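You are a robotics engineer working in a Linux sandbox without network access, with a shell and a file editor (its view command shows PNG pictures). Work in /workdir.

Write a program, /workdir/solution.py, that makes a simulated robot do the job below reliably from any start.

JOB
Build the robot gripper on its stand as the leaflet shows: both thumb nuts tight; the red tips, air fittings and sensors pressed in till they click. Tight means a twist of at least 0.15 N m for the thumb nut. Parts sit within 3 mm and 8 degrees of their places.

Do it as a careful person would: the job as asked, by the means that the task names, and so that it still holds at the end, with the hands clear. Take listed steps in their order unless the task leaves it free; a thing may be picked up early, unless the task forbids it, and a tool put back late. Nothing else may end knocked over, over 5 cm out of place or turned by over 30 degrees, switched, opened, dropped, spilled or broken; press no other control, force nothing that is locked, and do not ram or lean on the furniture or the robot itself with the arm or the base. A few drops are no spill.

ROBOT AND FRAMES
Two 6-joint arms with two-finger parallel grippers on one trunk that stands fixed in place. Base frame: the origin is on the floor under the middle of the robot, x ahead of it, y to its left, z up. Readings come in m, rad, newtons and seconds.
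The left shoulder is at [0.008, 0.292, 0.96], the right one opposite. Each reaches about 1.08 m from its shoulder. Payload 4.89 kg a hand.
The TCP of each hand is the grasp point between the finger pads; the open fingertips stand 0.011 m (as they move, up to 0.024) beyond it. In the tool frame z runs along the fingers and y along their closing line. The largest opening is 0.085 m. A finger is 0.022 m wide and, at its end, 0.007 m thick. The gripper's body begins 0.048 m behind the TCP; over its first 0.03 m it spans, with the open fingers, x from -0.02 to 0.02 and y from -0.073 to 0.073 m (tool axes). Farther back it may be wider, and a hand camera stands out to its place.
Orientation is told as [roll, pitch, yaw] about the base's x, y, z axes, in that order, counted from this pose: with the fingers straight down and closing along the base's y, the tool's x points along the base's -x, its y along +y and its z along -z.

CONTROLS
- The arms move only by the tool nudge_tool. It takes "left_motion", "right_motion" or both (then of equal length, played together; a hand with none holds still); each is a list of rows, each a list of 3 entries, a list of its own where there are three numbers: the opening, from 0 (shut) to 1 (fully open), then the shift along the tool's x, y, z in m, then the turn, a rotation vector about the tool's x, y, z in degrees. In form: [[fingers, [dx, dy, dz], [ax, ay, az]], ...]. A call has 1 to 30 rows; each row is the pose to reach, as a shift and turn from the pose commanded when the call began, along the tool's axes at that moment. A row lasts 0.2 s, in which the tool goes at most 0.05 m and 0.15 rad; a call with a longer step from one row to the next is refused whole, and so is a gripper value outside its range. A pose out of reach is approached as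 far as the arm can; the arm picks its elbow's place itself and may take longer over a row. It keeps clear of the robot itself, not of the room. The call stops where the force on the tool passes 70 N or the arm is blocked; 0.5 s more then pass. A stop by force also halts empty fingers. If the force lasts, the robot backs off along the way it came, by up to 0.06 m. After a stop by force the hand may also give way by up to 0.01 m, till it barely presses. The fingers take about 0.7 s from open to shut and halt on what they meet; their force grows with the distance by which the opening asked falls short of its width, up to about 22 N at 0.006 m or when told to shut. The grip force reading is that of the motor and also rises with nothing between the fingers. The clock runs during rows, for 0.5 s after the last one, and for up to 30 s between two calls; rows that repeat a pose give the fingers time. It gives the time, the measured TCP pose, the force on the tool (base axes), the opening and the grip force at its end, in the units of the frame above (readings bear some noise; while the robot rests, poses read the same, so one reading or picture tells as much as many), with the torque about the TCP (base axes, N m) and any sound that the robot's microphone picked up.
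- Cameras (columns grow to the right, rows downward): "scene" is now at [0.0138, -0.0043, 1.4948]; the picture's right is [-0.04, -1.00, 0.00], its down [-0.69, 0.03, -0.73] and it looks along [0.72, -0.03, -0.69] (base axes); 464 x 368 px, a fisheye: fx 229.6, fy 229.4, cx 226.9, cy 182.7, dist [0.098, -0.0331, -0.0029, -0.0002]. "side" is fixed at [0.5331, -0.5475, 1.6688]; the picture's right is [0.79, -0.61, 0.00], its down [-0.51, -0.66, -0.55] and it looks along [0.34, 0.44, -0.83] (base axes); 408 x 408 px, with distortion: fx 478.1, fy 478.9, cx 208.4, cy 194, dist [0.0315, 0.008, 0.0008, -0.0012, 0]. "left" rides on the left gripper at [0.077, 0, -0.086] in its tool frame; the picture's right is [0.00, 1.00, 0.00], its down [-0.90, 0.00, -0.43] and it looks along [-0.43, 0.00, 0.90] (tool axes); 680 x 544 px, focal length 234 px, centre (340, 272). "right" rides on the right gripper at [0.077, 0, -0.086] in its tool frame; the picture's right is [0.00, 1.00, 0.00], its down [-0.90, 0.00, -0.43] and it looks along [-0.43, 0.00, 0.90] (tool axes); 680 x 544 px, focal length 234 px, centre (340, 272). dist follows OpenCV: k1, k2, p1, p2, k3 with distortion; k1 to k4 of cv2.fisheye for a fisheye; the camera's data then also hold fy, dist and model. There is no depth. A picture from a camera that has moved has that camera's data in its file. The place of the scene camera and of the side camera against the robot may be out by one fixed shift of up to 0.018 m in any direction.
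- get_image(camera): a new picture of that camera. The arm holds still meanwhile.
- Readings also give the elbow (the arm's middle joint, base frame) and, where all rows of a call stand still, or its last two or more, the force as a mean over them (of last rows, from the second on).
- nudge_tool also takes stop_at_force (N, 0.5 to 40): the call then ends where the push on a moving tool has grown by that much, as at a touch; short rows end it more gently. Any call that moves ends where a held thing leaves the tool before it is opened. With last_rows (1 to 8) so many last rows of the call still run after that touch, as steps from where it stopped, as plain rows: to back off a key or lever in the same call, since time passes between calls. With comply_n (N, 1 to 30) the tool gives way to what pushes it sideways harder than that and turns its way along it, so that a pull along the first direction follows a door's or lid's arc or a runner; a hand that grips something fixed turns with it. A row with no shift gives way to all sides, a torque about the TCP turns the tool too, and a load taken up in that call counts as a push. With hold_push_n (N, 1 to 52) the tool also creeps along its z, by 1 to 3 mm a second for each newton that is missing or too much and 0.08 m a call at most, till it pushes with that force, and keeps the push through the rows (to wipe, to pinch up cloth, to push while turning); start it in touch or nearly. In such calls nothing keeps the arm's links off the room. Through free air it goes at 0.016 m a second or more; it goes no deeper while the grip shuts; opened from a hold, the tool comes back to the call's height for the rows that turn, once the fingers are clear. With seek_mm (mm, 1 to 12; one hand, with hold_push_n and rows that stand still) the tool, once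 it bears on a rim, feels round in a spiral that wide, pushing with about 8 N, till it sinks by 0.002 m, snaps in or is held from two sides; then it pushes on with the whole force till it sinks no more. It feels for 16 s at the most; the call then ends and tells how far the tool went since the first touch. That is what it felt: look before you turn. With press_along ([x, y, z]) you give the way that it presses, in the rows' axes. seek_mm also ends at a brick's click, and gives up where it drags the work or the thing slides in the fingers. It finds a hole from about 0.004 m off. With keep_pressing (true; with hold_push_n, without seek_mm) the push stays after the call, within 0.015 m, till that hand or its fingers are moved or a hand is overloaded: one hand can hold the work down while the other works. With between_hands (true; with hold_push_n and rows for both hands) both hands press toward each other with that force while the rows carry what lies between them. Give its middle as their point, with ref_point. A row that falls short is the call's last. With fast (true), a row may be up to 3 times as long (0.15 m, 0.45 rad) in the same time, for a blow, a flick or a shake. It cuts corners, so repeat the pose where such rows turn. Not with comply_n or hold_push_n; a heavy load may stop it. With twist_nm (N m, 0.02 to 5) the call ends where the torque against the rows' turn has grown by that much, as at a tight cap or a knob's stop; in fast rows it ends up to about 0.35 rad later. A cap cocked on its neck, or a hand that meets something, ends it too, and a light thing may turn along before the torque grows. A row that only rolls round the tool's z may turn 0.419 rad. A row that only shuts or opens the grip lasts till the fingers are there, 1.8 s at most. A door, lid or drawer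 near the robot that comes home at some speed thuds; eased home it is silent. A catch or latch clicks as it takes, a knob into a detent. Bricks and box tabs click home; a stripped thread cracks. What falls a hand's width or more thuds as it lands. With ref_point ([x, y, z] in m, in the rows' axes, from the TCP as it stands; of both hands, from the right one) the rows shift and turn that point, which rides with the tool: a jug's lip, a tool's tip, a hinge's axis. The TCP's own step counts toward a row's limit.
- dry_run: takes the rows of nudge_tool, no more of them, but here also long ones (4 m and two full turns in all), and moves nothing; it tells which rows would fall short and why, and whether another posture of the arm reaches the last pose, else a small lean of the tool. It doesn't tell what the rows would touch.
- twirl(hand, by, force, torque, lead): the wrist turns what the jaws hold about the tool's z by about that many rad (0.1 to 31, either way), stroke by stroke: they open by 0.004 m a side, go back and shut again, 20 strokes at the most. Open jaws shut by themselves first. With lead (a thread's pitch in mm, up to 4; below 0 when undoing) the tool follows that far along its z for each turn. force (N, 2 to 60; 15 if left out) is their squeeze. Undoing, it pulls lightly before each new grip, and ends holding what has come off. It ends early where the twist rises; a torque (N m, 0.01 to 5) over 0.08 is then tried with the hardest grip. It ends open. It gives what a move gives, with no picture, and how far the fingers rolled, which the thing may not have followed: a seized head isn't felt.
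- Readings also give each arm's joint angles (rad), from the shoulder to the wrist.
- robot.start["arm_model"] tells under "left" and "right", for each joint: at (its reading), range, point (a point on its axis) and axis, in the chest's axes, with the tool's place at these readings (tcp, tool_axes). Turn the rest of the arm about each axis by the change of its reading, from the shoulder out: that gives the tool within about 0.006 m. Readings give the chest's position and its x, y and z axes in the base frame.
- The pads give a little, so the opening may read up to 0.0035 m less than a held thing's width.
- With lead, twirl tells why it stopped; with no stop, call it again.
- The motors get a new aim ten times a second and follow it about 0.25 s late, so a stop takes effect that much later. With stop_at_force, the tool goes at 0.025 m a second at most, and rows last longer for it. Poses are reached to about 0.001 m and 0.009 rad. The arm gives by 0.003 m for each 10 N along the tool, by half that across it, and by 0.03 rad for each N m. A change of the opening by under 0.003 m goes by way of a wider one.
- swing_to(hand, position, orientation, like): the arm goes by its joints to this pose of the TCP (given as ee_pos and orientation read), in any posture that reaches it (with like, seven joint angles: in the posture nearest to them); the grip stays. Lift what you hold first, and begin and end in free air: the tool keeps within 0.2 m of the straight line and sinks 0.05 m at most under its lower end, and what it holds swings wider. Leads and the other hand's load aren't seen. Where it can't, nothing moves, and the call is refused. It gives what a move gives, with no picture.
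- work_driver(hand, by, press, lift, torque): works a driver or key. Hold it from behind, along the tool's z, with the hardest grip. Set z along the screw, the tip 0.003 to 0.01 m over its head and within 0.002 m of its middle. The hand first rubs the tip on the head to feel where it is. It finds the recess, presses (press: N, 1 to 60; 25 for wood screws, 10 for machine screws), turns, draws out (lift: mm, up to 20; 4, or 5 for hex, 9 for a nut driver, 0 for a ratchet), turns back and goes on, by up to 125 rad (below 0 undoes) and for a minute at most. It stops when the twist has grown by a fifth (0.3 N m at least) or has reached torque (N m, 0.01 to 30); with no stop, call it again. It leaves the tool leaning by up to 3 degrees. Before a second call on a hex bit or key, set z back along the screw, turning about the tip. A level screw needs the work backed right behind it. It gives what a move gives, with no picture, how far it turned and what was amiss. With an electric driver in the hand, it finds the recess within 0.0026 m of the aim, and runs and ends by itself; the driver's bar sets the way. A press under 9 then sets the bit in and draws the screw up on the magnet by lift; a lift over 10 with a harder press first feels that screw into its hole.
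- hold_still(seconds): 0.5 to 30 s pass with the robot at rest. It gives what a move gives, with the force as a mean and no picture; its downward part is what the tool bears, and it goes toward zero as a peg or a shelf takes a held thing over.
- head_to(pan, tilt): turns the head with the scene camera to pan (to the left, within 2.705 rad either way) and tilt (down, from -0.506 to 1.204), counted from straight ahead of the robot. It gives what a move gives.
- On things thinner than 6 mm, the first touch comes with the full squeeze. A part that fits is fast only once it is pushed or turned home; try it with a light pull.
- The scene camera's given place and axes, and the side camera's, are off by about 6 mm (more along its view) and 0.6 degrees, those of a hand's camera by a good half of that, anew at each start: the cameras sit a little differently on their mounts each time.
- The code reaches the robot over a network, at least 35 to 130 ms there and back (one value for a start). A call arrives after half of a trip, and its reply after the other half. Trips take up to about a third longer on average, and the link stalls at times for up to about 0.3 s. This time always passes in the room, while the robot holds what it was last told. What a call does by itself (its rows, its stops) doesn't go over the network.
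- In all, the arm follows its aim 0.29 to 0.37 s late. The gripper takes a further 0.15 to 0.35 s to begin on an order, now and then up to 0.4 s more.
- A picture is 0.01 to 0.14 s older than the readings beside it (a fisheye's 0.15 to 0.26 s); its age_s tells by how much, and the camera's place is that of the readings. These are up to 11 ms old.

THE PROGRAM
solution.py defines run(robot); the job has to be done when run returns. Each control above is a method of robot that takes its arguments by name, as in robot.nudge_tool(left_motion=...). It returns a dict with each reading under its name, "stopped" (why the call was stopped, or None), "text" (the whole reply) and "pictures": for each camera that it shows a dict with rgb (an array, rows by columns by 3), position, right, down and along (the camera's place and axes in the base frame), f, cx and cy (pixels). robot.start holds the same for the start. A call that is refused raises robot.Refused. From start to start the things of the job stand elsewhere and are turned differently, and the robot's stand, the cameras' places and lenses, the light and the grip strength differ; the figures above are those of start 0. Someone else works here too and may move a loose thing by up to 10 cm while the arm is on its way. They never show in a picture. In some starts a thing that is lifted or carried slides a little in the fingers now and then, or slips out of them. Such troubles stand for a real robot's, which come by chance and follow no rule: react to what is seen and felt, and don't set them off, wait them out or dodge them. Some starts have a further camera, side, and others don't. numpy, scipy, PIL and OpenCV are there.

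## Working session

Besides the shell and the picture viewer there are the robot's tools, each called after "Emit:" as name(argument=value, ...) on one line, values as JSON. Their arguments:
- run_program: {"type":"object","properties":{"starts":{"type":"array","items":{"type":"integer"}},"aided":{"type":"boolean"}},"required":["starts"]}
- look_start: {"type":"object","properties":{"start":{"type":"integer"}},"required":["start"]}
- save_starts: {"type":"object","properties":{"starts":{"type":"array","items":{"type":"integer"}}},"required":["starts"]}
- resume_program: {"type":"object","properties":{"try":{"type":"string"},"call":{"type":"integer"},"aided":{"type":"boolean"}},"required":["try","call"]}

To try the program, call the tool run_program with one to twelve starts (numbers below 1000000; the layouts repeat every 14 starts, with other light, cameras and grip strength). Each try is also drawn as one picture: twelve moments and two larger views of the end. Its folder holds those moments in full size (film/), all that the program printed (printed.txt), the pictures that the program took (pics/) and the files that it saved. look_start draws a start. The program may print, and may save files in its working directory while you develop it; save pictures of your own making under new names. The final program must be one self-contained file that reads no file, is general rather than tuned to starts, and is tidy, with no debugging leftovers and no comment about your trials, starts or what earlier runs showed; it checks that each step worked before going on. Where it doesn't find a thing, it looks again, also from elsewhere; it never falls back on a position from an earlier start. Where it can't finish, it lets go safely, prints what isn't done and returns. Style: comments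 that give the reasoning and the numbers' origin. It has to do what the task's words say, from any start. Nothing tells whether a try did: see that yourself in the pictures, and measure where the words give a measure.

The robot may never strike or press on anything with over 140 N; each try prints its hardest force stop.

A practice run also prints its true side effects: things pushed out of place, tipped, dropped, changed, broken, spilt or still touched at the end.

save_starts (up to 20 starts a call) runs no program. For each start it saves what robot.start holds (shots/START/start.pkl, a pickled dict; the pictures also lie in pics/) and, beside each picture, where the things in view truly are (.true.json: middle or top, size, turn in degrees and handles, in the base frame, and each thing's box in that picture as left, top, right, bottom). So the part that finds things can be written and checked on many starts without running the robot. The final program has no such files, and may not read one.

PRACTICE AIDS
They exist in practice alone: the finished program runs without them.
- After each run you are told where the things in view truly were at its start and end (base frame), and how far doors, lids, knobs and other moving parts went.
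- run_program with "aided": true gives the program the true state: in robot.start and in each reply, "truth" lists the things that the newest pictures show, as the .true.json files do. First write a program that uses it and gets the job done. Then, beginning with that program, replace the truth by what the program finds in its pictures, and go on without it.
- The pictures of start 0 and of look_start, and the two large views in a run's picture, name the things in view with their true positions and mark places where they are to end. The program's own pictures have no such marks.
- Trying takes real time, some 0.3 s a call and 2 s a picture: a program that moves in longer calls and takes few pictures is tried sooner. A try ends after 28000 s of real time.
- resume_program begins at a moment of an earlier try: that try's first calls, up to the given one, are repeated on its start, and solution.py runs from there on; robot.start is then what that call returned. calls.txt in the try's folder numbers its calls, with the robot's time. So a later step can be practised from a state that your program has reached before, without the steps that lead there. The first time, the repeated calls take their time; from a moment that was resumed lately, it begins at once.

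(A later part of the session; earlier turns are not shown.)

```bash
cd /workdir && cat src/p4_*.py
```

```text
# ---------------------------------------------------------------- the arms

# Links from robot.start["arm_model"]: upper arm, forearm, the wrist's offset toward the robot's
# middle, the step between its last two joints, and from there to the TCP.
UPPER, FORE, OFFSET, STEP, TO_TCP = 0.425, 0.392, 0.134, 0.1, 0.242
ROLL_LIMIT = 2.9        # the last joint ends at 3.05 rad
FULL = 0.085            # the widest opening
ROW_SHIFT, ROW_TURN = 0.045, 0.14   # a little under what a row may do


def tip_depth(width):
    """How far the fingertips stand beyond the TCP: 11 mm open, 24 mm shut. They swing on 57 mm links."""
    return math.sqrt(57.15 ** 2 - (37.06 - (FULL - width) / MM / 2) ** 2) * MM - 32.8 * MM


@functools.lru_cache(maxsize=64)
def gripper_balls(width):
    """Balls (x, y, z, radius; tool frame) that cover the gripper at this opening, and its camera."""
    half, tip = width / MM / 2, tip_depth(width) / MM
    # Cuts through a finger: distance from its tip, half its breadth, its inner and outer face.
    cuts = np.array([(0, 11, half, half + 7.5), (6, 11, half, half + 14), (33, 11, half, half + 17),
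                     (37, 19.5, half, half + 20), (51, 19.5, half * 0.7, half + 32),
                     (63, 20, 0, min(half + 44, 75)), (tip + 78, 20, 0, 62 + half * 0.3)])
    balls = []
    for back in (0, 3, 6, 11, 16, 21, 27, 33, 37, 44, 51, 57, 63, 72, 82, 92):
        breadth, inner, outer = (np.interp(back, cuts[:, 0], c) for c in cuts.T[1:])
        rim = [(x, y) for x in np.linspace(-breadth, breadth, 5) for y in (inner, outer)]
        rim += [(x, y) for x in (-breadth, breadth) for y in spaced(inner, outer, 12)]
        balls += [(x, y * side, tip - back, 0) for x, y in rim for side in (-1, 1)]
    balls += [(0, 0, z, 44) for z in (-112, -150, -195, -242, -268)]
    balls += [(82, y, -98, 29) for y in (-8, 8)] + [(55, 0, -112, 24)]
    return np.array(balls) * MM


def gap(balls, solids):
    """The smallest distance between balls and solids, as far as it is under 0.1 m."""
    low, high = balls[:, :3].min(0), balls[:, :3].max(0)
    near = depth_in(solids, (low + high)[None] / 2)[0] < norm(high - low) / 2 + balls[:, 3].max() + 0.1
    return min(0.1, (depth_in(solids[near], balls[:, :3]) - balls[:, 3:]).min()) if near.any() else 0.1


def balls_at(T, balls):
    return np.c_[apply(T, balls[:, :3]), balls[:, 3]]


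class Hand:
    """One arm: what it can reach, where it is, and its moves."""

    def __init__(self, robot, side):
        self.robot, self.side = robot, side
        self.outward = 1 if side == "left" else -1
        self.shoulder = np.add(robot.start["chest position"], robot.start["arm_model"][side]["point"][0])
        self.lens = Lens(robot.start["pictures"][side])
        self.load = self.hold = None    # the part in the fingers, and its pose in the tool's frame
        self.read(robot.start)
        self.resync(self.pose, 0.3 * MM, 0.05 * DEG)
        self.opening = self.width

    def read(self, reply):
        turn = Rotation.from_euler("xyz", reply[self.side + "_orientation"]).as_matrix()
        self.pose = frame(turn @ DOWN, reply[self.side + "_ee_pos"])
        self.width = reply[self.side + "_width"]
        self.force, self.torque = (np.array(reply[f"{self.side}_wrist_{name}"]) for name in ("force", "torque"))
        self.reply = reply
        if self.load:
            self.load.pose = self.pose @ self.hold

    def balls(self):
        """Balls that cover the gripper and its load."""
        if self.load:
            return np.vstack([gripper_balls(self.width), balls_at(self.hold, self.load.kind.balls)])
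        return gripper_balls(self.opening)

    def finger_solids(self):
        """The two fingers, which hide a part of what they hold."""
        half, tip, fingers = self.width / MM / 2 + 0.3, tip_depth(self.width) / MM, Shape()
        for a in (-1, 1):
            fingers.prism(rect(-12, 12, *sorted((a * half, a * (half + 16)))), tip - 70, tip + 0.5)
        return fingers.solids_at(self.pose)

    # -- kinematics

    def posture(self, T):
        """For a pose of the TCP, or a stack of them: the arm's length to spare, its heading, its
        last joint's angle, and the way to the second wrist joint in the arm's plane."""
        x, y, z, p = np.moveaxis(T[..., :3, :], -1, 0)
        wrist = p - TO_TCP * z - self.shoulder
        heading = np.arctan2(wrist[..., 1], wrist[..., 0]) \
            + self.outward * np.arcsin(OFFSET / np.maximum(OFFSET, norm(wrist[..., :2], axis=-1)))
        across = np.stack([-np.sin(heading), np.cos(heading), 0 * heading], -1)
        step = unit(np.cross(z, across))
        span = wrist - STEP * step + self.outward * OFFSET * across
        return UPPER + FORE - norm(span, axis=-1), heading, np.arctan2((step * y).sum(-1), -(step * x).sum(-1)), span

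    def slack(self, T):
        """Reach to spare at a pose; below 0 where the arm can't take it or would be folded tight."""
        spare, _, roll, _ = self.posture(T)
        return np.where((np.abs(roll) < ROLL_LIMIT) & (spare < 0.53), spare, -1.0)

    def link_balls(self, T):
        spare, heading, _, span = self.posture(T)
        out = self.outward * np.array([-math.sin(heading), math.cos(heading), 0])
        length, along = min(norm(span), UPPER + FORE), unit(span)
        x = (length ** 2 + UPPER ** 2 - FORE ** 2) / (2 * length)
        lift = unit(UP - along[2] * along)
        elbow = self.shoulder + x * along + math.sqrt(max(0, UPPER ** 2 - x ** 2)) * lift
        first = self.shoulder + span
        second, third = first - OFFSET * out, T[:3, 3] - TO_TCP * T[:3, 2]
        joints = [first + 0.025 * out, (first + second) / 2, second, (second + third) / 2]
        return np.array([[*p, 0.048] for p in joints + list(spaced(elbow, first, 0.06))] + [[*elbow, 0.07]])

    def clearance(self, T, solids, balls):
        return min(gap(balls_at(T, balls), solids), gap(self.link_balls(T), solids))

    def line(self, A, B, pace=1.0):
        """Poses from A to B, pace rows apart, turning the way round that the last joint allows."""
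        (yaw_a, lean_a), (yaw_b, lean_b) = yaw_and_lean(A), yaw_and_lean(B)
        (_, head_a, roll_a, _), (_, head_b, roll_b, _) = self.posture(A), self.posture(B)
        about = head_b - head_a - (roll_b - roll_a)
        turn = about + wrap(yaw_b - yaw_a - about)
        shift = B[:3, 3] - A[:3, 3]
        rows = max(1, math.ceil(max(norm(shift) / ROW_SHIFT, math.hypot(turn, norm(lean_b - lean_a)) / ROW_TURN * 1.05) / pace))
        return [frame(tool_axes(yaw_a + k * turn, lean_a + k * (lean_b - lean_a)), A[:3, 3] + k * shift)
                for k in np.arange(1, rows + 1) / rows]

    # -- moves

    def resync(self, aim, shift, turn):
        """Starts anew to reckon the commanded pose, from which rows count, and how unsure it is."""
        self.aim, self.doubt = aim, np.diag([shift ** 2] * 3 + [turn ** 2] * 3)

    def track(self, end, slow):
        """A Kalman filter for the commanded pose. The arm rests about 0.6 mm beside it after a slow
        move and 1.4 mm after a quick one; its error of angle changes only in long moves."""
        step, drift = inv(self.aim) @ end, inv(end) @ self.pose
        R, way = step[:3, :3].T, norm(step[:3, 3]) + 0.2 * norm(unspin(step))
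        A = np.block([[R, -R @ np.cross(np.eye(3), step[:3, 3])], [0 * R, R]])
        P = A @ self.doubt @ A.T + np.diag([0.25 * MM] * 3 + [0.01 * DEG] * 3) ** 2
        noise = np.diag([(0.6 if slow or way < 0.015 else 1.4) * MM] * 3 + [(0.25 if way > 0.1 else 1) * DEG] * 3) ** 2
        gain = P @ inv(P + noise)
        self.aim, self.doubt = end @ twist(gain @ np.r_[drift[:3, 3], unspin(drift)]), P - gain @ P

    def play(self, poses, **options):
        """One call of nudge_tool through these poses. Returns why it was stopped, or None."""
        steps = [inv(self.aim) @ T for T in poses]
        rows = [[min(1.0, self.opening / FULL), T[:3, 3].tolist(), np.degrees(unspin(T)).tolist()] for T in steps]
        self.read(self.robot.nudge_tool(**{self.side + "_motion": rows}, **options))
        stopped, end = self.reply["stopped"], poses[-1]
        (distance, angle), turning = apart(end, self.pose), apart(end, self.aim)[1] > DEG
        moving = any(sum(apart(T, self.aim)) > 1e-6 for T in poses)
        if "now the measured" in (stopped or "") or (stopped and turning) or angle > 2.5 * DEG:
            self.resync(self.pose, MM, 0.2 * DEG)
        elif "hold_push_n" in options:      # it leaves the commanded pose about 0.55 mm deeper for each newton
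            self.resync(frame(end[:3, :3], self.pose[:3, 3] - max(0, self.force[2]) * 0.55 * MM * UP), 2 * MM, 0.15 * DEG)
        elif stopped or (moving and distance > 8 * MM):
            self.resync(frame(end[:3, :3], self.pose[:3, 3]), 1.5 * MM, 0.15 * DEG)
        elif moving:
            self.track(end, "stop_at_force" in options)
        LOG.setdefault('moves', []).append((self.side, end, self.pose, stopped, list(options), len(poses), apart(inv(steps[-1]), np.eye(4)), self.force, self.reply['text'], LOG['calls']))
        if self.load and ("left the tool" in (stopped or "") or self.width < self.opening + 1.5 * MM):
            name, self.load = self.load.kind.name, None
            raise Trouble(f"the {name} slipped out of the fingers")
        return stopped

    def follow(self, poses):
        """Goes through poses in free air, in calls of at most 20 rows (under half a turn)."""
        while poses:
            part = poses[:math.ceil(len(poses) / math.ceil(len(poses) / 20))]
            distance, angle = apart(self.aim, part[0])
            if distance > 0.049 or angle > 0.148:
                part = self.line(self.aim, part[0])[:20]
            else:
                poses = poses[len(part):]
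            stopped = self.play(part)
            if stopped or apart(self.pose, part[-1])[0] > 0.015:
                raise Trouble(f"the {self.side} arm {stopped or 'fell short of its aim'}")

    def go(self, T):
        self.follow(self.line(self.aim, T))

    def rise(self, height):
        """Straight up from where the hand is, as far as it can."""
        self.play(self.line(self.aim, raised(self.pose, height)))

    def ease(self, T, row, force):
        """Straight to T in rows of this length, but only till a touch. Returns whether there was one."""
        poses = self.line(self.aim, T, row / ROW_SHIFT)
        return any(self.play(poses[i:i + 30], stop_at_force=force) for i in range(0, len(poses), 30))

    def home_in(self, T):
        """Takes out what the arm missed of T; short slow moves end nearer to their aim."""
        for _ in range(3):
            if apart(self.pose, T)[0] < 0.9 * MM or self.play([T, T], stop_at_force=6):
                break

    def push(self, force, distance, direction, **options):
        """Presses on for as long as this distance takes at 16 mm a second, and a second more."""
        rows = int(np.clip(distance / (3 * MM), 0, 25)) + 5
        self.play([self.aim] * rows, hold_push_n=force, press_along=(direction @ self.aim[:3, :3]).tolist(), **options)

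    def set_opening(self, opening):
        self.opening = opening
        self.play([self.aim])

    def twirl(self, **options):
        """One call of twirl, which ends with open fingers. Returns why it was stopped, or None."""
        self.load = None
        self.read(self.robot.twirl(hand=self.side, **options))
        self.resync(self.pose, 2 * MM, 0.4 * DEG)
        self.opening = self.width
        return self.reply["stopped"]

    def view(self):
        return View(self.lens, self.pose, self.robot.get_image(camera=self.side)["pictures"][self.side]["rgb"])
```

```bash
cd /workdir && cat src/p5_*.py
```

```text
# ---------------------------------------------------------------- the workplace

MARGIN = 0.02           # kept from everything on the way, since fast rows cut corners
SLACK = 0.006           # of the arm's length is never used: near a straight elbow it moves badly


class Cell:
    """What is known of the workplace, and how the hands get about and look round in it."""

    def __init__(self, robot):
        self.robot = robot
        self.hands = [Hand(robot, "right"), Hand(robot, "left")]
        self.stand = self.leaflet = self.riser = None       # their poses
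        self.things = []        # loose and mounted parts
        self.lost = {}          # where a missing part of each kind was last known to be
        self.failed_picks = []  # tool poses not to be tried again,
        self.ghosts = []        # and places where a part seemed to be but wasn't
        self.surveyed = False

    def solids(self, hand=None, but=None):
        """Everything there is to run into or to hide a thing, for one hand."""
        pieces = [ROOM.solids_at(self.stand), STAND.solids_at(self.stand), LEAFLET.solids_at(self.leaflet)]
        pieces += [t.solids() for t in self.things if t is not but and all(t is not h.load for h in self.hands)]
        if self.riser is not None:
            pieces.append(RISER.solids_at(self.riser))
        if hand:
            pieces += [IDLE_HAND.solids_at(self.home(h)) for h in self.hands if h is not hand]
            if not self.surveyed:
                pieces.append(UNSEEN.solids_at(self.stand))
                if self.lost:       # a fallen part may lie on top of what is built
                    pieces += [t.kind.shape.solids_at(raised(t.pose, 0.03)) for t in self.things if t.mounted]
                    pieces.append(STAND.solids_at(raised(self.stand, 0.03)))
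        return np.concatenate(pieces)

    def blinds(self):
        """The big things that hide parts of the table."""
        return np.concatenate([STAND.solids_at(self.stand), LEAFLET.solids_at(self.leaflet)])

    def outward(self, hand, point):
        return unit(point[:2] - hand.shoulder[:2])

    def route(self, hand, goal):
        """Up, across and down to goal: the lowest way that is clear, straight or else by a point in
        front of the stand, which leads round the leaflet. Only going up from the start or down to
        the goal may the hand be as near to things as it is there. Across, it stays over the
        tallest part everywhere, since someone may have moved one."""
        known, balls = self.solids(hand), hand.balls()
        first, last = ((known, min(MARGIN, hand.clearance(T, known, balls)) - 2 * MM) for T in (hand.aim, goal))
        across = np.concatenate([known, UNSEEN.solids_at(self.stand)]), MARGIN - 2 * MM

        def clear(A, B, rule):
            solids, needed = rule
            poses = np.array(hand.line(A, B, 0.4) + [A])
            return hand.slack(poses).min() > 0 and all(hand.clearance(T, solids, balls) >= needed for T in poses)

        def at_height(T, z):
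            T = raised(T, max(0, z - T[2, 3]))
            for _ in range(20):
                if hand.posture(T)[0] >= SLACK - MM:
                    break
                T = shifted(T, np.r_[-0.004 * self.outward(hand, T[:3, 3]), 0])
            return T

        low = min(hand.aim[2, 3], goal[2, 3])
        halfway = hand.line(hand.aim, goal)
        halfway = halfway[len(halfway) // 2][:3, :3]
        detours = [[frame(halfway, apply(self.stand, np.array([x, y, 0])))]
                   for x, y in ((0, -0.15), (0.3, -0.05), (-0.3, -0.05), (0.15, -0.3), (-0.15, -0.3))]
        ways = [(h + (0.09 if via else 0), h, via) for h in np.arange(0, 0.31, 0.02) for via in [[]] + detours]
        for _, height, via in sorted(ways, key=lambda w: w[0]):
            corners = [hand.aim] + [at_height(T, low + height) for T in [hand.aim] + via + [goal]] + [goal]
            legs = list(zip(corners, corners[1:], [first] + [across] * (len(via) + 1) + [last]))
            if all(clear(*leg) for leg in legs[1:] + legs[:1]):
                lines = [hand.line(A, B) for A, B, _ in legs if sum(apart(A, B)) > 1e-6]
                # Each corner is given twice, so that the lagging arm gets there before it goes on.
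                return [T for line in lines for T in line + line[-1:]] or [goal]
        raise NoWay(f"no clear way for the {hand.side} hand")

    def travel(self, hand, goal):
        """Takes a hand to goal; the other one first gets out of the way."""
        for other in self.hands:
            if other is not hand:
                self.park(other)
        hand.follow(self.route(hand, goal))

    def home(self, hand):
        """Where a hand waits: high up before its own shoulder, away from the table's middle and the wall."""
        poses = [frame(DOWN, hand.shoulder + [0.4, aside * hand.outward, 0.14]) for aside in (0.03, -0.05, -0.13)]
        room = ROOM.solids_at(self.stand)
        return next((T for T in poses if gap(hand.link_balls(T), room) > 2 * MARGIN), poses[-1])

    def park(self, hand):
        if apart(hand.aim, self.home(hand))[0] > 0.02:
            hand.follow(self.route(hand, self.home(hand)))

    # -- looking

    def camera_at(self, hand, eye, yaw, lean):
        """The tool's pose that has its camera at eye; lean counts away from the shoulder."""
        R = tool_axes(yaw, lean * self.outward(hand, eye))
        return frame(R, eye - R @ CAMERA[:3, 3])

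    def find_stand(self):
        """Looks ahead from where the hands are, since nothing is known of the room yet. Only if
        that fails do they turn to the sides."""
        for heading in (0.0, 0.5, -0.5):
            views, fits = [], []
            for hand in self.hands:
                yaw = heading - 0.4 * hand.outward
                hand.opening = FULL
                hand.go(frame(tool_axes(yaw, 0.5 * np.array([math.cos(yaw), math.sin(yaw)])),
                              np.r_[hand.aim[:2, 3], max(hand.aim[2, 3], 1.13)]))
                views.append(hand.view())
            for guess in itertools.chain(*map(stand_guesses, views)):
                for hand in self.hands:
                    hand.lens.fix = np.zeros(7)
                x, found = fit_stand(guess, views, [6, 4, 3, 2, 2])
                fits.append((found, x, [hand.lens.fix for hand in self.hands]))
            found, x, fixes = max(fits, key=lambda f: f[0])
            if found > 0.52:     # the stand shows 0.6 to 0.8 of its edges, other things under 0.5
                self.stand = flat(*x)
                for hand, fix in zip(self.hands, fixes):
                    hand.lens.fix = fix
                self.leaflet = place_leaflet(views, self.stand @ flat(0, 124 * MM, 0))
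                return views
        raise Trouble("the stand was not found")

    def calibrate(self, hand):
        """Pictures of the stand from near and far with the hand turned all ways: only so does the
        stand's place come apart from the errors of the camera's mount."""
        solids, balls, views = self.solids(hand), gripper_balls(FULL), []
        target = apply(self.stand, np.array([0, 0, 0.03]))
        heading = hand.posture(frame(DOWN, target))[1]
        for turn, distance in ((2.6, 0.2), (1.5, 0.28), (0.5, 0.2), (-0.5, 0.28), (-1.5, 0.2), (-2.6, 0.28)):
            for lean, back, slant in itertools.product(np.arange(0, 50, 8) * DEG, (0, 0.025), (-0.3, -0.5, 0)):
                yaw, away = heading + turn, self.outward(hand, target)
                eye = target - (distance + back) * tool_axes(yaw, lean * away) @ unit(np.array([slant, 0, 1]))
                goal = self.camera_at(hand, eye, yaw, lean)
                if hand.slack(goal) > 2 * SLACK and hand.clearance(goal, solids, balls) > MARGIN:
                    self.travel(hand, goal)
                    views.append(hand.view())
                    break
        return views

    def look_at(self, hand, points, count, height, earlier=()):
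        """Takes count pictures from about height over the table, each time from the pose that adds
        most to what is seen of points: a near view counts more, one from a used direction less."""
        solids, balls, blinds = self.solids(hand), gripper_balls(FULL), self.solids()[2:]

        def rays(eye):
            return unit(eye - points), ~hidden(blinds, points, eye) * np.exp(-(norm(eye - points, axis=1) / height / 1.6) ** 2)

        def still_wanted(direction, taken):
            return np.prod([1 - np.minimum(1, 1.5 * worth) * (0.5 + 0.5 * np.exp(((direction * d).sum(1) - 1) / 0.06))
                            for d, worth in taken], axis=0)

        def seen_from(sight):
            direction, worth = rays(sight.eye())
            return direction, worth * sight.shows(sight.project(points))

        options, taken, views = [], [seen_from(v) for v in earlier], []
        low, high = points.min(0) - 0.09, points.max(0) + 0.09
        for x, y in itertools.product(spaced(low[0], high[0], 0.07), spaced(low[1], high[1], 0.07)):
            eye = np.array([x, y, self.stand[2, 3] + height])
            if self.lost and norm(eye[:2] - self.stand[:2, 3]) < 0.12:
                eye[2] += 0.07
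            direction, worth = rays(eye)
            for yaw, lean in itertools.product(np.arange(0, 360, 45) * DEG, (0, 0.35, 0.7)):
                sight = Sight(hand.lens, self.camera_at(hand, eye, yaw, lean))
                if hand.slack(sight.tool) > 2 * SLACK:
                    options.append((sight.tool, direction, worth * sight.shows(sight.project(points))))
        while options and len(views) < count:
            gains = [(worth * still_wanted(direction, taken)).sum() / (1 + 0.1 * apart(T, hand.aim)[1])
                     for T, direction, worth in options]
            options = [options[i] for i in np.argsort(gains)]
            while options and hand.clearance(options[-1][0], solids, balls) < MARGIN:
                options.pop()
            if options:
                with contextlib.suppress(NoWay):
                    hand.opening = FULL
                    self.travel(hand, options.pop()[0])
                    views.append(hand.view())
                    taken.append(seen_from(views[-1]))
        return views

    def table_points(self, step):
        """A grid of points over the table."""
        x, y = np.meshgrid(np.arange(-0.422, 0.423, step), np.arange(-0.256, 0.32, step))
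        return apply(self.stand, np.dstack([x, y, 0 * x]))

    def open_points(self, step):
        """Those on which a part can lie, as a list."""
        P = self.table_points(step).reshape(-1, 3) + 5 * MM * UP
        return P[depth_in(self.blinds(), P).min(1) > 0]

    def ground(self, step):
        """The grid over the table, lifted onto all that stands on it but the leaflet."""
        return onto(np.delete(self.solids()[2:], len(STAND.planes), 0), self.table_points(step))

    def sights(self, step):
        """Points just over all the places where a part can come to lie."""
        P = self.ground(step).reshape(-1, 3) + 5 * MM * UP
        return P[depth_in(LEAFLET.solids_at(self.leaflet), P)[:, 0] > 0]

    def nearer_hand(self, point):
        return min(self.hands, key=lambda h: norm(point[:2] - h.shoulder[:2]))

    def loose(self, kind):
        return [t for t in self.things if t.kind is kind and not t.mounted]

    def lose(self, thing, near):
        self.things.remove(thing)
        self.lost[thing.kind] = near

    def missing(self):
        return [k for k in KINDS + [STRIP] for _ in range(k.count - sum(t.kind is k for t in self.things))]

    def read_table(self, views, near=None):
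        """Adds the missing parts that these pictures show, on the whole table or round one point.
        Known ones are first looked for in their places, and count as missing if they have gone."""
        table, blinds, grid = self.open_points(0.02) - 5 * MM * UP, self.blinds(), self.table_points(2 * MM)
        for view in views:
            view.read_colours(table[~hidden(blinds, table, view.eye()) & (norm(table - view.eye(), axis=1) < 0.45)])
        if near is not None:
            inside = norm((grid - near)[..., :2], axis=2) < 0.2
            grid = grid[inside.any(1)][:, inside.any(0)]
        for thing in [t for t in self.things if t.sure and not t.mounted and (near is None or norm((t.middle() - near)[:2]) < 0.13)]:
            cover = self.solids(but=thing)[2:]
            showing = best_views(views, thing.middle() * [1, 1, 0] + TABLE_Z * UP, cover, 4)
            if len(showing) > 1 and not thing.confirm(showing, cover):
                self.lose(thing, thing.middle())
        self.things += detect(views, grid, LEAFLET.solids_at(self.leaflet), self.solids()[2:], self.missing())
        for cover in self.loose(COVER):
            if self.riser is None and cover.pose[2, 3] > TABLE_Z + RISE / 2:
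                self.riser = raised(cover.pose, -RISE)

    def rummage(self, kind, views):
        """Adds a missing part that lies askew or on top of something, if the pictures show one."""
        grid, ground, cover = self.table_points(2 * MM), self.ground(2 * MM), self.solids()[2:]
        known = [(STAND, self.stand), (LEAFLET, self.leaflet)] + [(t.kind.shape, t.pose) for t in self.things]
        known += [(RISER, self.riser)] * (self.riser is not None)
        fields = {view: strange_edges(view, kind, known, cover) for view in views}
        likely = (occupancy(views, grid + 6 * MM * UP, LEAFLET.solids_at(self.leaflet))[0] > 0.3) | (ground - grid).any(2)
        found = []
        for row, column in itertools.product(range(0, grid.shape[0], 72), range(0, grid.shape[1], 72)):
            tile = np.s_[row:row + 72:2, column:column + 72]        # 14 cm square
            spots = ground[tile][likely[tile]]
            near = best_views(views, spots.mean(0), cover, 6) if len(spots) > 15 else []
            if len(near) > 2:
                found += hunt(kind, near, [fields[view] for view in near], ground, spots, cover)
        for worth, thing in sorted(found, key=lambda f: -f[0]):
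            # A part is worth 1 to 1.6, the best of the rest about 0.9.
            if worth > 0.92 and not thing.overlaps(cover) and all(norm(thing.middle() - p) > 0.012 for p in self.ghosts):
                note("rummage", worth, thing.match, thing.middle() / MM, thing.pose[2, :3])
                return self.things.append(thing)

    def look_round(self, near):
        """Reads the table round a point anew; the stand, if it is near, takes more pictures."""
        self.surveyed = False
        points = self.sights(0.02)
        points = points[np.argsort(norm((points - near)[:, :2], axis=1))[:150]]     # within 14 cm
        views = self.look_at(self.nearer_hand(near), points, 4 if norm((near - self.stand[:3, 3])[:2]) > 0.2 else 6, 0.2)
        self.read_table(views, near)
        return views

    def search(self, kind, views=None):
        """Looks for a missing part: where it was lost, then over each half of the table, then from lower."""
        if views is None:
            views = self.look_round(self.lost[kind]) if kind in self.lost else []
        self.surveyed = False
        for height in (0.24, 0.19):
            if kind in self.missing():
                points = self.sights(0.03)
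                for hand in sorted(self.hands, key=lambda h: -apart(h.aim, self.home(h))[0]):
                    views = views + self.look_at(hand, points[[self.nearer_hand(p) is hand for p in points]], 7, height, views)
                self.read_table(views)
            if kind in self.missing():
                self.rummage(kind, views)
        self.surveyed = True

    def survey(self):
        """Finds the stand, calibrates both cameras on it, and finds the parts."""
        first, views = self.find_stand(), []
        for hand in self.hands:
            own = self.calibrate(hand)
            x, _ = fit_stand(np.r_[self.stand[:3, 3], unspin(self.stand)[2]],
                             own + [v for v in first if v.lens is hand.lens], [16, 12, 8, 6, 4, 3, 2, 2])
            self.stand, points = flat(*x), self.open_points(0.04)
            views += own
            views += self.look_at(hand, points[[self.nearer_hand(p) is hand for p in points]], 5, 0.24, views)
        x, found = fit_stand(x, views, [3, 2, 2])
        if found < 0.5:
            raise Trouble("the cameras could not be calibrated on the stand")
        self.stand = flat(*x)
        self.leaflet = place_leaflet(first + views[::4], self.stand @ flat(0, 124 * MM, 0))
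        self.read_table(views)
        for kind in KINDS:
            if kind in self.missing():
                self.search(kind)
        self.surveyed = True
```

```bash
cd /workdir && cat src/p6_*.py src/p7_*.py
```

```text
# ---------------------------------------------------------------- choosing grips

HOVER = 0.055           # from this far over its grip a hand looks at a part
STEEPEST = 61 * DEG     # leaning more, the gripper's body would meet the table


class Grip:
    """One way to hold a kind of part: the TCP's pose in the part's frame."""

    def __init__(self, pose, width, cost, family):
        self.pose, self.width, self.cost, self.family = pose, width, cost, family
        self.corners = apply(pose, np.array([[x, 0, tip_depth(width)] for x in (-11 * MM, 11 * MM)]))


@functools.lru_cache(maxsize=None)
def grips_of(kind, spare):
    """Grips from all round each pair of faces. The more of the faces the pads (22 x 36 mm, less
    a rim) cover, and the nearer to their middle line, the less a grip costs: a patch 12 mm across
    keeps a part from swivelling, one under 3.5 mm is not used."""
    grips = []
    for index, (width, heights, breadth, own, extra) in enumerate([*kind.faces, *(kind.spare if spare else ())]):
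        patch = np.array([(x, 0, z) for x in spaced(-breadth / 2, breadth / 2, 2) for z in spaced(*heights, 0.5)])
        centre, height = patch.mean(0), np.ptp(heights)
        asides = (0, -4, 4, -7.5, 7.5) if breadth < 40 else (0, -12, 12, -24, 24)
        angles = [0] if kind.ways == 0 and own[2, 2] < 0.5 else np.r_[-180:179:15 if spare else 7.5, -3, 3] * DEG
        for angle, aside in itertools.product(angles, asides):
            R = spin([0, math.pi + angle, 0])
            side, forward = R[:, 0], R[:, 2]
            depths = np.arange(-9, np.ptp(patch @ forward) / 2 + 3, 1.4 if spare else 0.7)
            behind = depths[:, None] - (patch - centre) @ forward
            shares = ((behind > 0.3) & (behind < 34) & (np.abs((patch - centre) @ side - aside) < 10)).mean(1)
            for depth, share in zip(depths, shares):
                held = max(share * height, math.sqrt(share * height * breadth))
                if held > 3.5:
                    pose = own @ frame(R, (centre + depth * forward + aside * side) * MM - tip_depth(width * MM) * forward)
                    cost = 1.5 * max(0, 1 - held / min(12, height)) ** 2 + 0.3 * (1 - share) ** 2 + 0.03 * abs(aside)
                    grips.append(Grip(pose, width * MM, cost + extra - 0.002 * depth, (index, angle, aside)))
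    if kind.ways == 1:      # no turn of the part stands in for half a turn of the hand
        grips += [Grip(g.pose @ flat(0, 0, 0, math.pi), g.width, g.cost, g.family + (1,)) for g in grips]
    return sorted(grips, key=lambda g: g.cost)


class Carry:
    """One planned pick and place: the part, the hand, its grip, and at both ends the tool's pose, its
    opening and the way out. It is final if it ends in the part's place in the gripper."""

    def __init__(self, thing, cost, hand, grip, pick, place, final):
        self.thing, self.cost, self.hand, self.grip, self.final = thing, cost, hand, grip, final
        (self.pick, self.pick_opening, self.way), (self.place, self.place_opening, _) = pick, place
        self.start, self.end = self.pick @ inv(grip.pose), self.place @ inv(grip.pose)      # the part's poses


class Planner:
    """Plans how one part gets from where it lies to its place; coming are parts not yet mounted
    that are to count as if they were. From an awkward place a part is taken by any faces, with the
    jaws aslant if need be, and drawn out along the fingers."""

    def __init__(self, cell, thing, coming=(), awkward=False):
        self.cell, self.thing, self.kind, self.awkward = cell, thing, thing.kind, awkward
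        self.solids = {hand: np.concatenate([cell.solids(hand, thing)] + [t.solids() for t in coming]) for hand in cell.hands}
        self.picks = {}     # the stances found so far at the start

    def stance(self, hand, grip, poses, rise, spares, awkward=False):
        """The best way for a hand to take this grip on the part at any of poses, and to rise from
        there: its cost, the tool's pose, its opening (wider than the part by one of spares) and way out."""
        tools, best, solids = poses @ grip.pose, None, self.solids[hand]
        costs = np.arccos(np.minimum(1, -tools[:, 2, 2])) ** 2 + 3 * np.abs(tools[:, 2, 1])
        for failed in self.cell.failed_picks:
            costs += (norm(tools[:, :3, 3] - failed[:3, 3], axis=1) < 8 * MM) & (tools[:, :3, 1] @ failed[:3, 1] > 0.9)
        ways = -tools[:, :3, 2] if awkward else np.tile(UP, (len(tools), 1))
        risen = tools.copy()
        risen[:, :3, 3] += rise * ways
        slack = np.minimum(hand.slack(tools), hand.slack(risen))
        costs += np.where(slack > SLACK, 25 * np.maximum(0, 0.025 - slack) + 0.02 * np.abs(hand.posture(tools)[2]), np.inf)
        for i in np.argsort(costs):
            if costs[i] >= (best[0] if best else np.inf):
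                break
            for spare in spares:
                opening = min(FULL, grip.width + spare)
                balls = np.vstack([balls_at(shifted(tools[i], out * ways[i]), gripper_balls(opening))
                                   for out in ((0, rise / 3, rise) if awkward else (0,))])
                room = gap(balls, solids[1:])       # all but the table
                total = costs[i] + 150 * max(0, 4 * MM - room) + 40 * (spares[0] - spare)
                if room > MM and balls[:, 2].min() > self.cell.stand[2, 3] and (not best or total < best[0]) \
                        and gap(hand.link_balls(tools[i]), solids) > 0.01:
                    best = total, tools[i], opening, ways[i]
                if room > 4 * MM or room < (spares[-1] - spare) / 2:
                    break
        return best

    def carry(self, start, ends, rise=None, steepest=STEEPEST):
        """The best Carry from the pose start to one of ends, or None. With a rise, the end is the
        part's place in the gripper, and it is lowered so far into it."""
        kind, final, turns = self.kind, rise is not None, self.kind.turns()
        starts, ends = start @ turns, np.concatenate([T @ turns[turns[:, 2, 2] > 0] for T in ends])
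        floor = self.cell.stand[2, 3] + 1.4 * MM
        options, taken = [], {}
        for grip in grips_of(kind, self.awkward):
            # Of grips that differ only in depth, those 2.5 mm apart are enough.
            twins = taken.setdefault(grip.family, [])
            if final and (grip.corners[:, 2].min() < kind.free or grip.cost > 3) \
                    or any(math.dist(grip.pose[:3, 3], p) < 2.5 * MM for p in twins):
                continue
            leans, usable = [], []
            for poses, limit, slant in ((starts, STEEPEST, 0.7 if self.awkward else 0.14), (ends, steepest, 0.14)):
                upright = -poses[:, 2, :3] @ grip.pose[:3, 2]
                lowest = (poses[:, 2, :3] @ grip.corners.T).min(1) + poses[:, 2, 3]
                fits = (upright > math.cos(limit)) & (lowest > floor) & (np.abs(poses[:, 2, :3] @ grip.pose[:3, 1]) < slant)
                if not fits.any():
                    break
                leans.append(math.acos(min(1, upright[fits].max())))
                usable.append(fits)
            else:
                twins.append(grip.pose[:3, 3])
                cost = grip.cost + 2 * leans[1] * final
                options.append((cost + leans[0] ** 2 + leans[1] ** 2, cost, grip, *usable))
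        best, spares = None, (22 * MM,) * self.awkward + (14 * MM, 9 * MM, 5 * MM)
        for least, cost, grip, at_start, at_end in sorted(options, key=lambda o: o[0]):
            if best and best.cost <= least:
                break
            if gap(balls_at(grip.pose, gripper_balls(grip.width + 1.5 * MM)), kind.shape.planes) < 0:
                continue
            for hand in self.cell.hands:
                key = hand, grip, start.tobytes()
                if key not in self.picks:
                    self.picks[key] = self.stance(hand, grip, starts[at_start], HOVER, spares, self.awkward)
                pick = self.picks[key]
                place = pick and self.stance(hand, grip, ends[at_end], rise if final else HOVER, (7 * MM, 4 * MM))
                if place and (not best or cost + pick[0] + place[0] < best.cost):
                    best = Carry(self.thing, cost + pick[0] + place[0], hand, grip, pick[1:], place[1:], final)
        return best

    def spots(self):
        """Roomy places on the table that the hands reach well, some way apart."""
        points = self.cell.open_points(0.02)
        solids = self.cell.solids(but=self.thing)[1:]
        edge = -np.max(points @ ROOM.solids_at(self.cell.stand)[0, :, :3].T - ROOM.solids_at(self.cell.stand)[0, :, 3], 1,
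                       where=np.abs(ROOM.planes[0, :, 2]) < 0.5, initial=-1)
        room = np.minimum(depth_in(solids, points).min(1), edge - 0.02) - self.kind.size / 2
        reach = np.array([norm(p[:2] - self.cell.nearer_hand(p).shoulder[:2]) for p in points])
        worth = np.minimum(room, 0.045) - np.maximum(0, reach - 0.8) - 0.03 * norm(points - self.thing.middle(), axis=1)
        worth[room < 0.015] = -1
        while worth.max() > -0.1:
            spot = points[worth.argmax()]
            worth[norm(points - spot, axis=1) < 0.09] = -1
            yield spot - 5 * MM * UP

    def ferries(self, rests):
        """Carries to the best spots of the table, to lie there in one of these ways."""
        for spot in itertools.islice(self.spots(), 5 if rests else 0):
            carry = self.carry(self.thing.pose, [flat(*spot, a * DEG) @ T for T in rests
                                                 for a in range(0, 360 if self.kind.ways or abs(T[2, 2]) < 0.98 else 1, 30)])
            if carry:
                yield carry

    def next_carry(self, goal, rise, steepest):
        """Straight to goal if a good grip serves both ends. Else by way of the table, where the
        part is stood upright, or at least turned further toward that, to be gripped anew."""
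        best = self.carry(self.thing.pose, [goal], rise, steepest)
        if not best or best.cost > 1.6:
            for first in self.ferries(self.kind.rests[:1]):
                second = self.carry(first.end, [goal], rise, steepest)
                if second and (not best or 0.6 + 0.3 * first.cost + second.cost < best.cost):
                    return first
        return best or next(self.ferries([T for T in self.kind.rests[1:] if T[2, 2] > self.thing.pose[2, 2] + 0.3]), None)

    def into_the_open(self):
        """The easiest carry to a free spot, where the part may lie in any way; upright is worth some trouble."""
        upright, anyhow = (next(self.ferries(rests), None) for rests in (self.kind.rests[:1], self.kind.rests))
        return upright if upright and upright.cost < anyhow.cost + 1.5 else anyhow


# ---------------------------------------------------------------- the job

class Step:
    """One part of the leaflet. place is its pose on the stand, or on the part of the step onto;
    rise how far over that it first meets a pin or a rim (mm); steepest how far the tool may lean."""

    def __init__(self, kind, x, y, z, yaw, rise, onto=None, steepest=35):
        self.kind, self.place, self.onto = kind, flat(x * MM, y * MM, z * MM, yaw * DEG), onto
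        self.rise, self.steepest = rise * MM, steepest * DEG
        self.clicks = kind in (TIP, SENSOR, FITTING)
        self.thing = None       # the part, once it is mounted
        self.pressed = 0        # how often it was found in its place after a mishap

    def goal(self, stand):
        if not self.onto:
            return stand @ self.place
        return (self.onto.thing.pose if self.onto.thing else self.onto.goal(stand)) @ self.place


def leaflet_steps():
    """The leaflet's steps 2 to 12 in their order (step 1 is the bare stand). Heights add up from the
    block's top, 30 mm over the table; the studs end at 103.5 mm."""
    sides = (1, -1)
    racks = [Step(RACK, 0, 15.05 * a, 62, 90 - 90 * a, 12) for a in sides]
    fingers = [Step(FINGER, 19.1, -6.4, 20.5, 0, 13.5, rack) for rack in racks]
    return [*(Step(DOWEL, 22 * a, 0, 14, 0, 16) for a in sides),
            Step(ADAPTER, 0, 0, 30, 0, 73.5), Step(HOUSING, 0, 0, 44, 0, 59.5),
            Step(PINION, 0, 0, 62, 0, 18), *racks, Step(COVER, 0, 0, 74, 0, 29.5),
            *(Step(COLLAR, 47 * a, 0, 82, 0, 21.5) for a in sides),
            *(Step(NUT, 47 * a, 0, 91, 0, 12.5, steepest=4) for a in sides), *fingers,
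            *(Step(TIP, 0, -8.8, 44, 0, 16, finger) for finger in fingers),
            *(Step(FITTING, 74.7 * a, -13.9 * a, 48, 0, 14) for a in sides),
            *(Step(SENSOR, 74.7 * a, 13.9 * a, 44, 0, 18) for a in sides)]
```

```bash
cd /workdir && cat src/p8_*.py
```

```text
# ---------------------------------------------------------------- handling parts

APPROACH = 12 * MM      # a part is brought in this far over its first touch
THREAD = 6.1 * MM       # a nut drops onto its stud till this far from tight; the pitch is 1 mm
TIGHT = 0.24            # N m; the job asks for 0.15, and the pads slide at about 0.3
ROUNDING = 1.2 * MM     # a part's top lies about so far over its drawn edges
# How far a mounted part may sit from its place: shifts (mm) and turns (degrees) in its own axes.
# A rack can slide in the housing, and a finger leans on its rack.
PLAY = {RACK: ((2, 0.3, 0.3), (0.3, 0.3, 0.3)), FINGER: ((1.2, 0.7, 0.7), (3, 2, 1.5)), TIP: ((1, 1, 1), (2, 2, 2))}
NO_PLAY = (0.5, 0.5, 0.5), (0.5, 0.5, 0.5)


class Worker:
    """Does the steps, checks each, and makes good what goes wrong."""

    def __init__(self, cell, steps):
        self.cell, self.steps = cell, steps
        self.last_look = None       # the newest picture of the gripper being built

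    def cover(self, hand, thing):
        """What can hide a part from a hand's camera."""
        return np.concatenate([self.cell.solids(but=thing)[2:], hand.finger_solids()]
                              + ([hand.load.solids()] if hand.load and hand.load is not thing else []))

    def hover(self, hand, tool, opening, way=UP):
        """A pose over tool, and an opening, with which the camera sees past the fingers."""
        solids = self.cell.solids(hand)
        for wide, height in itertools.product((FULL, opening + 0.025, opening), (HOVER, HOVER + 0.025, HOVER + 0.05)):
            T, wide = shifted(tool, height * way), min(wide, FULL)
            if hand.slack(T) > SLACK / 2 and hand.clearance(T, solids, gripper_balls(wide)) > 8 * MM:
                return T, wide
        return shifted(tool, HOVER * way), opening

    def pick(self, carry):
        hand, grip, thing = carry.hand, carry.grip, carry.thing
        thing.pose = carry.start
        above, hand.opening = self.hover(hand, carry.pick, carry.pick_opening, carry.way)
        self.cell.travel(hand, above)
        view = hand.view()
        there = not thing.sure or thing.confirm([view], self.cover(hand, thing))
        note("hover", view.n, *thing.dbg)
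        if not there:
            raise Trouble(f"the {thing.kind.name} is no longer where it was")
        tool = thing.pose @ grip.pose
        hand.set_opening(carry.pick_opening)
        hand.go(shifted(above, (tool - carry.pick)[:3, 3] - 10 * MM * carry.way) @ frame((inv(carry.pick) @ tool)[:3, :3]))
        if hand.ease(tool, 5 * MM, 6):
            raise Trouble(f"the fingers met something on the way to the {thing.kind.name}")
        e = err(tool, hand.pose)
        hand.home_in(tool)
        hand.set_opening(max(0, grip.width - 10 * MM) * thing.sure)     # well past the 6 mm that give the full squeeze
        note("shut", hand.width / MM, e[:3], err(tool, hand.pose), hand.force, hand.reply[hand.side + "_grip_force"])
        if not (-4 * MM < hand.width - grip.width < 2 * MM if thing.sure else hand.width > 4 * MM):
            if hand.width < hand.opening + 1.5 * MM:
                self.cell.ghosts += [thing.middle()] * (not thing.sure)
            hand.set_opening(carry.pick_opening)
            raise Trouble(f"the fingers didn't get the {thing.kind.name}")
        # The pads centre the part and square it; only along them does it stay where it stood.
        off = inv(hand.pose) @ tool
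        hand.load, hand.hold = thing, twist([off[0, 3], 0, off[2, 3], 0, unspin(off)[1], 0]) @ inv(grip.pose)
        if thing.sure:
            hand.go(shifted(hand.aim, HOVER * carry.way))
        elif hand.ease(shifted(hand.aim, HOVER * carry.way), 5 * MM, 15):
            hand.load = None
            hand.set_opening(carry.pick_opening)
            raise Trouble(f"the {thing.kind.name} is caught")

    def check_hold(self, hand):
        """Looks whether the load has slid down in the fingers. One picture tells that to about 1 mm;
        a swivel it tells only for the big parts."""
        thing, view, cover = hand.load, hand.view(), hand.finger_solids()
        pivot = flat(*hand.pose[:3, 3])

        def pose_of(x):
            return pivot @ frame(spin(x[3] * hand.pose[:3, 1]), x[:3]) @ inv(pivot) @ hand.pose @ hand.hold

        spread = [0.4 * MM, 0.4 * MM, MM, 0.05 if thing.kind.size > 0.1 else 1e-5]
        x, match = max((fit(thing.kind.shape, pose_of, [0, 0, -slide * MM, 0], spread, [view], (3, 2, 2), cover)
                        for slide in (0, 3, 6, 9)), key=lambda f: f[1] + 5 * f[0][2])
        note("hold", view.n, match, x[:3] / MM, x[3] / DEG, hand.width / MM)
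        LOG.setdefault('held', []).append((view.n, thing.kind.name, hand.hold))
        if match > 0.45 and (x[2] < -2 * MM or abs(x[3]) > 1.5 * DEG):
            thing.pose = pose_of(x)
            hand.hold = inv(hand.pose) @ thing.pose
        return view

    def let_go(self, hand, opening):
        hand.load = None
        hand.set_opening(min(FULL, max(opening, hand.width + 4 * MM)))
        hand.rise(0.04)

    def set_down(self, hand, pose, opening):
        """Lowers the load onto the table till it touches."""
        thing = hand.load
        self.cell.travel(hand, raised(pose, 0.025) @ inv(hand.hold))
        self.check_hold(hand)
        if not hand.ease(raised(pose, 4 * MM) @ inv(hand.hold), 3 * MM, 5):
            hand.ease(raised(pose, (-3 if thing.sure else -8) * MM) @ inv(hand.hold), MM, 4)
        note("set", err(pose, thing.pose))
        thing.pose = frame(pose[:3, :3], np.r_[thing.pose[:2, 3], pose[2, 3]])
        self.let_go(hand, opening)
        if not thing.sure:
            self.cell.lose(thing, thing.middle())
            self.cell.search(thing.kind)

    def enter(self, hand, step, goal):
        """Lowers the load into its place, feels for the hole if it meets the rim, and pushes it home.
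        Returns how far it has stopped short, and whether it clicked."""
        axis, heard = goal[:3, 2], ""

        def tool_at(height):
            return shifted(goal, height * axis) @ inv(hand.hold)

        def short():
            return (hand.load.pose - goal)[:3, 3] @ axis - (THREAD if step.kind is NUT else 0)

        touched = hand.ease(tool_at(step.rise + 3 * MM), 3 * MM, 5)
        if not touched:
            hand.home_in(tool_at(step.rise + 3 * MM))
            note("near", err(goal, hand.load.pose))
            touched = hand.ease(tool_at(step.rise - 4 * MM), MM, 5)
        note("enter", touched, err(goal, hand.load.pose), hand.force)
        for force, seek in ((8, touched), (10, True)) + ((20, False), (30, False)) * step.clicks:
            if force == 10 and step.clicks and short() < step.rise / 2:
                continue
            hand.push(force, short(), -axis, **({"seek_mm": 3} if seek else {}))
            heard += hand.reply["text"]
            note("push", force, seek, (hand.reply['stopped'] or '')[:40], err(goal, hand.load.pose), hand.force, extras(hand.reply))
            if "snap" in heard if step.clicks else short() < 1.5 * MM:
                break
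            if force >= 10 and short() > step.rise - 3 * MM:
                break
        return short(), "snap" in heard

    def tighten(self, hand, seat, grip):
        """Spins a nut down till it seats, then twists it. Returns whether the wrist felt it tight.
        The hand creeps upward as it twirls, so each round begins at a set height."""
        def tool_at(turn, height):
            return raised(seat @ flat(0, 0, 0, turn) @ grip.pose, NUT.free - grip.corners[:, 2].min() + height)

        hand.load = None
        for _ in range(8):
            hand.set_opening(grip.width + 10 * MM)
            hand.go(tool_at(0, 2.5 * MM))       # one call takes the nut down by about 3 mm
            stopped = hand.twirl(by=31, torque=0.07, lead=1)
            note("twirl", stopped, err(tool_at(0, 0), hand.pose), hand.width / MM, extras(hand.reply))
            if "shut on nothing" in (stopped or ""):
                return False
            if stopped:
                hand.set_opening(grip.width + 10 * MM)
                hand.go(tool_at(0.6, 0))
                hand.set_opening(0.0)
                note("gripped", hand.torque)
                # Short rows, since the arm stops a third of a second late.
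                stopped = hand.play([tool_at(0.6 - 0.05 * i, 0) for i in range(1, 31)], twist_nm=TIGHT)
                note("twist", stopped, err(tool_at(0.6, 0), hand.pose), hand.width / MM, hand.force, hand.torque, extras(hand.reply))
                if "the torque grew" in (stopped or ""):
                    a0 = unspin(hand.pose[:3, :3] @ tool_at(0, 0)[:3, :3].T)[2]
                    for i in range(1, 7):
                        hand.play([tool_at(a0 - 0.07 * i, 0)])
                        note("static", i, err(tool_at(a0, 0), hand.pose)[5], hand.torque, extras(hand.reply))
                    return True
        return False

    def press(self, hand, thing, grip, high, force):
        """Presses on a part's top with the fingertips, from up to high over its place. Returns how
        far over its place it then stands; that is below 0 if nothing was there."""
        opening = grip.width - 6 * MM if thing.kind in (HOUSING, COVER, COLLAR) else 0.0     # astride a pin or stud
        tool, balls = thing.pose @ grip.pose, gripper_balls(opening)
        tool = next(raised(tool, h + ROUNDING) for h in np.arange(0.06, -0.03, -0.25 * MM)
                    if gap(balls_at(raised(tool, h), balls), thing.solids()) < 0)
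        hand.go(raised(tool, high + 15 * MM))
        hand.set_opening(opening)
        hand.ease(raised(tool, high + 4 * MM), 3 * MM, 5)
        if hand.ease(raised(tool, -5 * MM), MM, 5):
            hand.push(force, high, -UP)
        over = hand.pose[2, 3] - tool[2, 3]
        note("press", over / MM, hand.force, extras(hand.reply))
        hand.rise(0.04)
        return over

    def insert(self, carry, step):
        """Mounts the part that the hand holds, and checks that it sits."""
        hand, thing, cell = carry.hand, carry.thing, self.cell
        turn = inv(step.goal(cell.stand)) @ carry.end       # the one of its like turns that was planned
        cell.travel(hand, raised(carry.end, step.rise + APPROACH) @ inv(hand.hold))
        for _ in range(3):
            view = self.check_hold(hand)
            if step.onto:
                base = step.onto.thing
                base.refit([view, self.last_look], self.cover(hand, base), *PLAY[base.kind])
                note("base", *base.dbg, err(step.onto.goal(cell.stand), base.pose))
            goal = step.goal(cell.stand) @ turn
            short, clicked = self.enter(hand, step, goal)
            if short < step.rise - 3 * MM - (THREAD if step.kind is NUT else 0):
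                break
            hand.go(raised(goal, step.rise + APPROACH) @ inv(hand.hold))
        else:
            raise Trouble(f"the {thing.kind.name} would not go into its place")
        if step.kind is not NUT:
            self.let_go(hand, carry.place_opening)
        self.finish(carry, step, goal, short, short < 1.5 * MM and clicked == step.clicks)

    def finish(self, carry, step, goal, short, felt_home):
        """Sees to it that a part which has entered its place sits there. Unless both the feel and a
        picture say so, the fingertips press it home and measure its height."""
        hand, thing = carry.hand, carry.thing
        thing.pose = goal
        if step.kind is NUT:
            tight, felt_home = self.tighten(hand, goal, carry.grip), False
            self.let_go(hand, carry.grip.width + 10 * MM)
            if not tight:
                raise Trouble("the thumb nut didn't get tight")
        above, hand.opening = self.hover(hand, goal @ carry.grip.pose, carry.place_opening)
        hand.follow(hand.line(hand.aim, above) + [above] * 2)
        self.last_look = hand.view()
        LOG.setdefault('after', []).append((self.last_look.n, thing.kind.name, goal, True))
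        seen = Thing(thing.kind, goal)
        there = seen.refit([self.last_look], self.cover(hand, thing), *PLAY.get(thing.kind, NO_PLAY))
        note("after", self.last_look.n, *seen.dbg)
        over = 0 if felt_home and there else self.press(hand, thing, carry.grip, max(0, short), 35 if step.clicks else 12)
        if abs(over) > 2.5 * MM:
            raise Trouble(f"the {thing.kind.name} doesn't sit in its place")
        thing.pose = (seen.pose if thing.kind in PLAY else goal) @ inv(goal) @ step.goal(self.cell.stand)
        thing.mounted, step.thing = True, thing

    def find_in_place(self, carry, step, views):
        """Whether a lost part is in its place, or part way into it; it then counts as found there."""
        thing, goal, cover = carry.thing, carry.end, self.cell.solids()[2:]
        tries = [Thing(thing.kind, raised(goal, height)) for height in np.arange(0, step.rise + MM, 4 * MM)]
        for guess in tries:
            guess.refit(views, cover, (1, 1, 2), (4, 4, 1), (3, 2, 2))
        best = max(tries, key=lambda t: t.match)
        note("in place?", best.match, err(goal, best.pose))
        if best.match > 0.5 and all(norm(best.middle() - p) > 0.012 for p in self.cell.ghosts):
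            thing.pose, thing.sure = best.pose, False
            self.cell.things.append(thing)
        return thing in self.cell.things

    def recover(self, carry, step):
        """After a mishap: puts back what is still held, or else looks what has become of the part."""
        hand, thing, cell = carry.hand, carry.thing, self.cell
        if hand.load:
            try:
                return self.put_back(hand, carry)
            except Trouble:
                if hand.load:
                    raise
        near = hand.pose[:3, 3]
        hand.rise(max(0.02, TABLE_Z + 0.11 - near[2]))
        if thing in cell.things:
            cell.lose(thing, near)
        views = cell.look_round(near)
        if carry.final and thing.kind in cell.missing() and norm((near - carry.place[:3, 3])[:2]) < 0.04 \
                and self.find_in_place(carry, step, views):
            high = thing.pose[2, 3] - carry.end[2, 3]
            if step.pressed < 2:        # if pressing doesn't seat it, it is taken out again
                step.pressed += 1
                hand.opening = carry.place_opening
                cell.travel(hand, raised(carry.place, high + 0.045))
                try:
                    self.finish(carry, step, carry.end, high, False)
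                except Trouble as trouble:
                    note("TROUBLE", str(trouble))
                    return self.recover(carry, step)
        cell.search(thing.kind, views)
        note("found", [(t.kind.name, (t.middle() / MM).round(), t.pose[2, :3].round(2), round(t.match, 2)) for t in cell.things[-1:]])

    def put_back(self, hand, carry):
        """Puts the load where it was taken from, or in the open if it was being taken there."""
        self.set_down(hand, *((carry.start, carry.pick_opening) if carry.final else (carry.end, carry.place_opening)))

    def next_parts(self, step):
        """The parts that could serve a step. One that lies askew goes first: it may be in the way."""
        if not self.cell.loose(step.kind):
            self.cell.search(step.kind)
        things = self.cell.loose(step.kind)
        return [t for t in things if not t.sure] or things

    def carries(self, step, things):
        """What could be done next for a step, the most direct first."""
        cell, goal = self.cell, step.goal(self.cell.stand)
        things = sorted(things, key=lambda t: norm(t.middle() - goal[:3, 3]))
        for thing in things:
            if thing.sure:
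                yield Planner(cell, thing).next_carry(goal, step.rise + APPROACH, step.steepest)
        for thing in things:
            yield Planner(cell, thing, awkward=True).into_the_open()
        for thing, other in sorted(itertools.product(things, cell.things), key=lambda p: norm(p[0].middle() - p[1].middle())):
            if other is not thing and other.kind in KINDS and not other.mounted \
                    and norm(thing.middle() - other.middle()) < 0.06 + (thing.kind.size + other.kind.size) / 2:
                yield Planner(cell, other, awkward=True).into_the_open()

    def attempt(self, carry, step=None):
        note("==", carry.thing.kind.name, carry.hand.side, carry.final, carry.cost, carry.grip.family, carry.grip.corners[:, 2].min() / MM)
        try:
            self.pick(carry)
            if carry.final:
                self.insert(carry, step)
            else:
                self.set_down(carry.hand, carry.end, carry.place_opening)
        except Trouble as trouble:
            note("TROUBLE", str(trouble), carry.hand.pose[:3, 3] / MM)
            self.cell.failed_picks.append(carry.pick)
            self.recover(carry, step)

    def clear_stand(self):
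        """Moves parts away from the stand that the growing gripper would make hard to take."""
        cell = self.cell
        for kind in KINDS:
            before = itertools.takewhile(lambda s: s.kind is not kind, self.steps)
            coming = [Thing(s.kind, s.goal(cell.stand)) for s in before]
            for thing in cell.loose(kind):
                if thing in cell.things and norm((thing.middle() - cell.stand[:3, 3])[:2]) < 0.15:
                    later = next(Planner(cell, thing, coming).ferries(kind.rests[:1]), None)
                    if not later or later.cost > 1.5:
                        now = next(Planner(cell, thing).ferries(kind.rests[:1]), None)
                        if now and (not later or later.cost > now.cost + 0.7):
                            self.attempt(now)

    def mount(self, step):
        cell, name = self.cell, step.kind.name
        for _ in range(12):
            things = self.next_parts(step)
            if not things:
                raise Trouble(f"a {name} was not found")
            carry = next(filter(None, self.carries(step, things)), None)
            if carry:
                self.attempt(carry, step)
            else:       # perhaps they were misread
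                note("NO CARRY", [(t.middle() / MM, t.pose[2, :3]) for t in things])
                for thing in things:
                    cell.ghosts += [thing.middle()] * (not thing.sure)
                    cell.lose(thing, thing.middle())
            if step.thing:
                return
        raise Trouble(f"the {name} could not be mounted")

    def withdraw(self):
        """Lowers what is still held till it rests on something, lets go, and takes the hands away."""
        for hand in self.cell.hands:
            with contextlib.suppress(Trouble):
                if hand.load:
                    hand.ease(raised(hand.aim, TABLE_Z - hand.aim[2, 3]), 3 * MM, 4)
                    self.let_go(hand, FULL)
        for hand in self.cell.hands:
            with contextlib.suppress(Trouble):
                if self.cell.stand is not None:
                    self.cell.park(hand)
```

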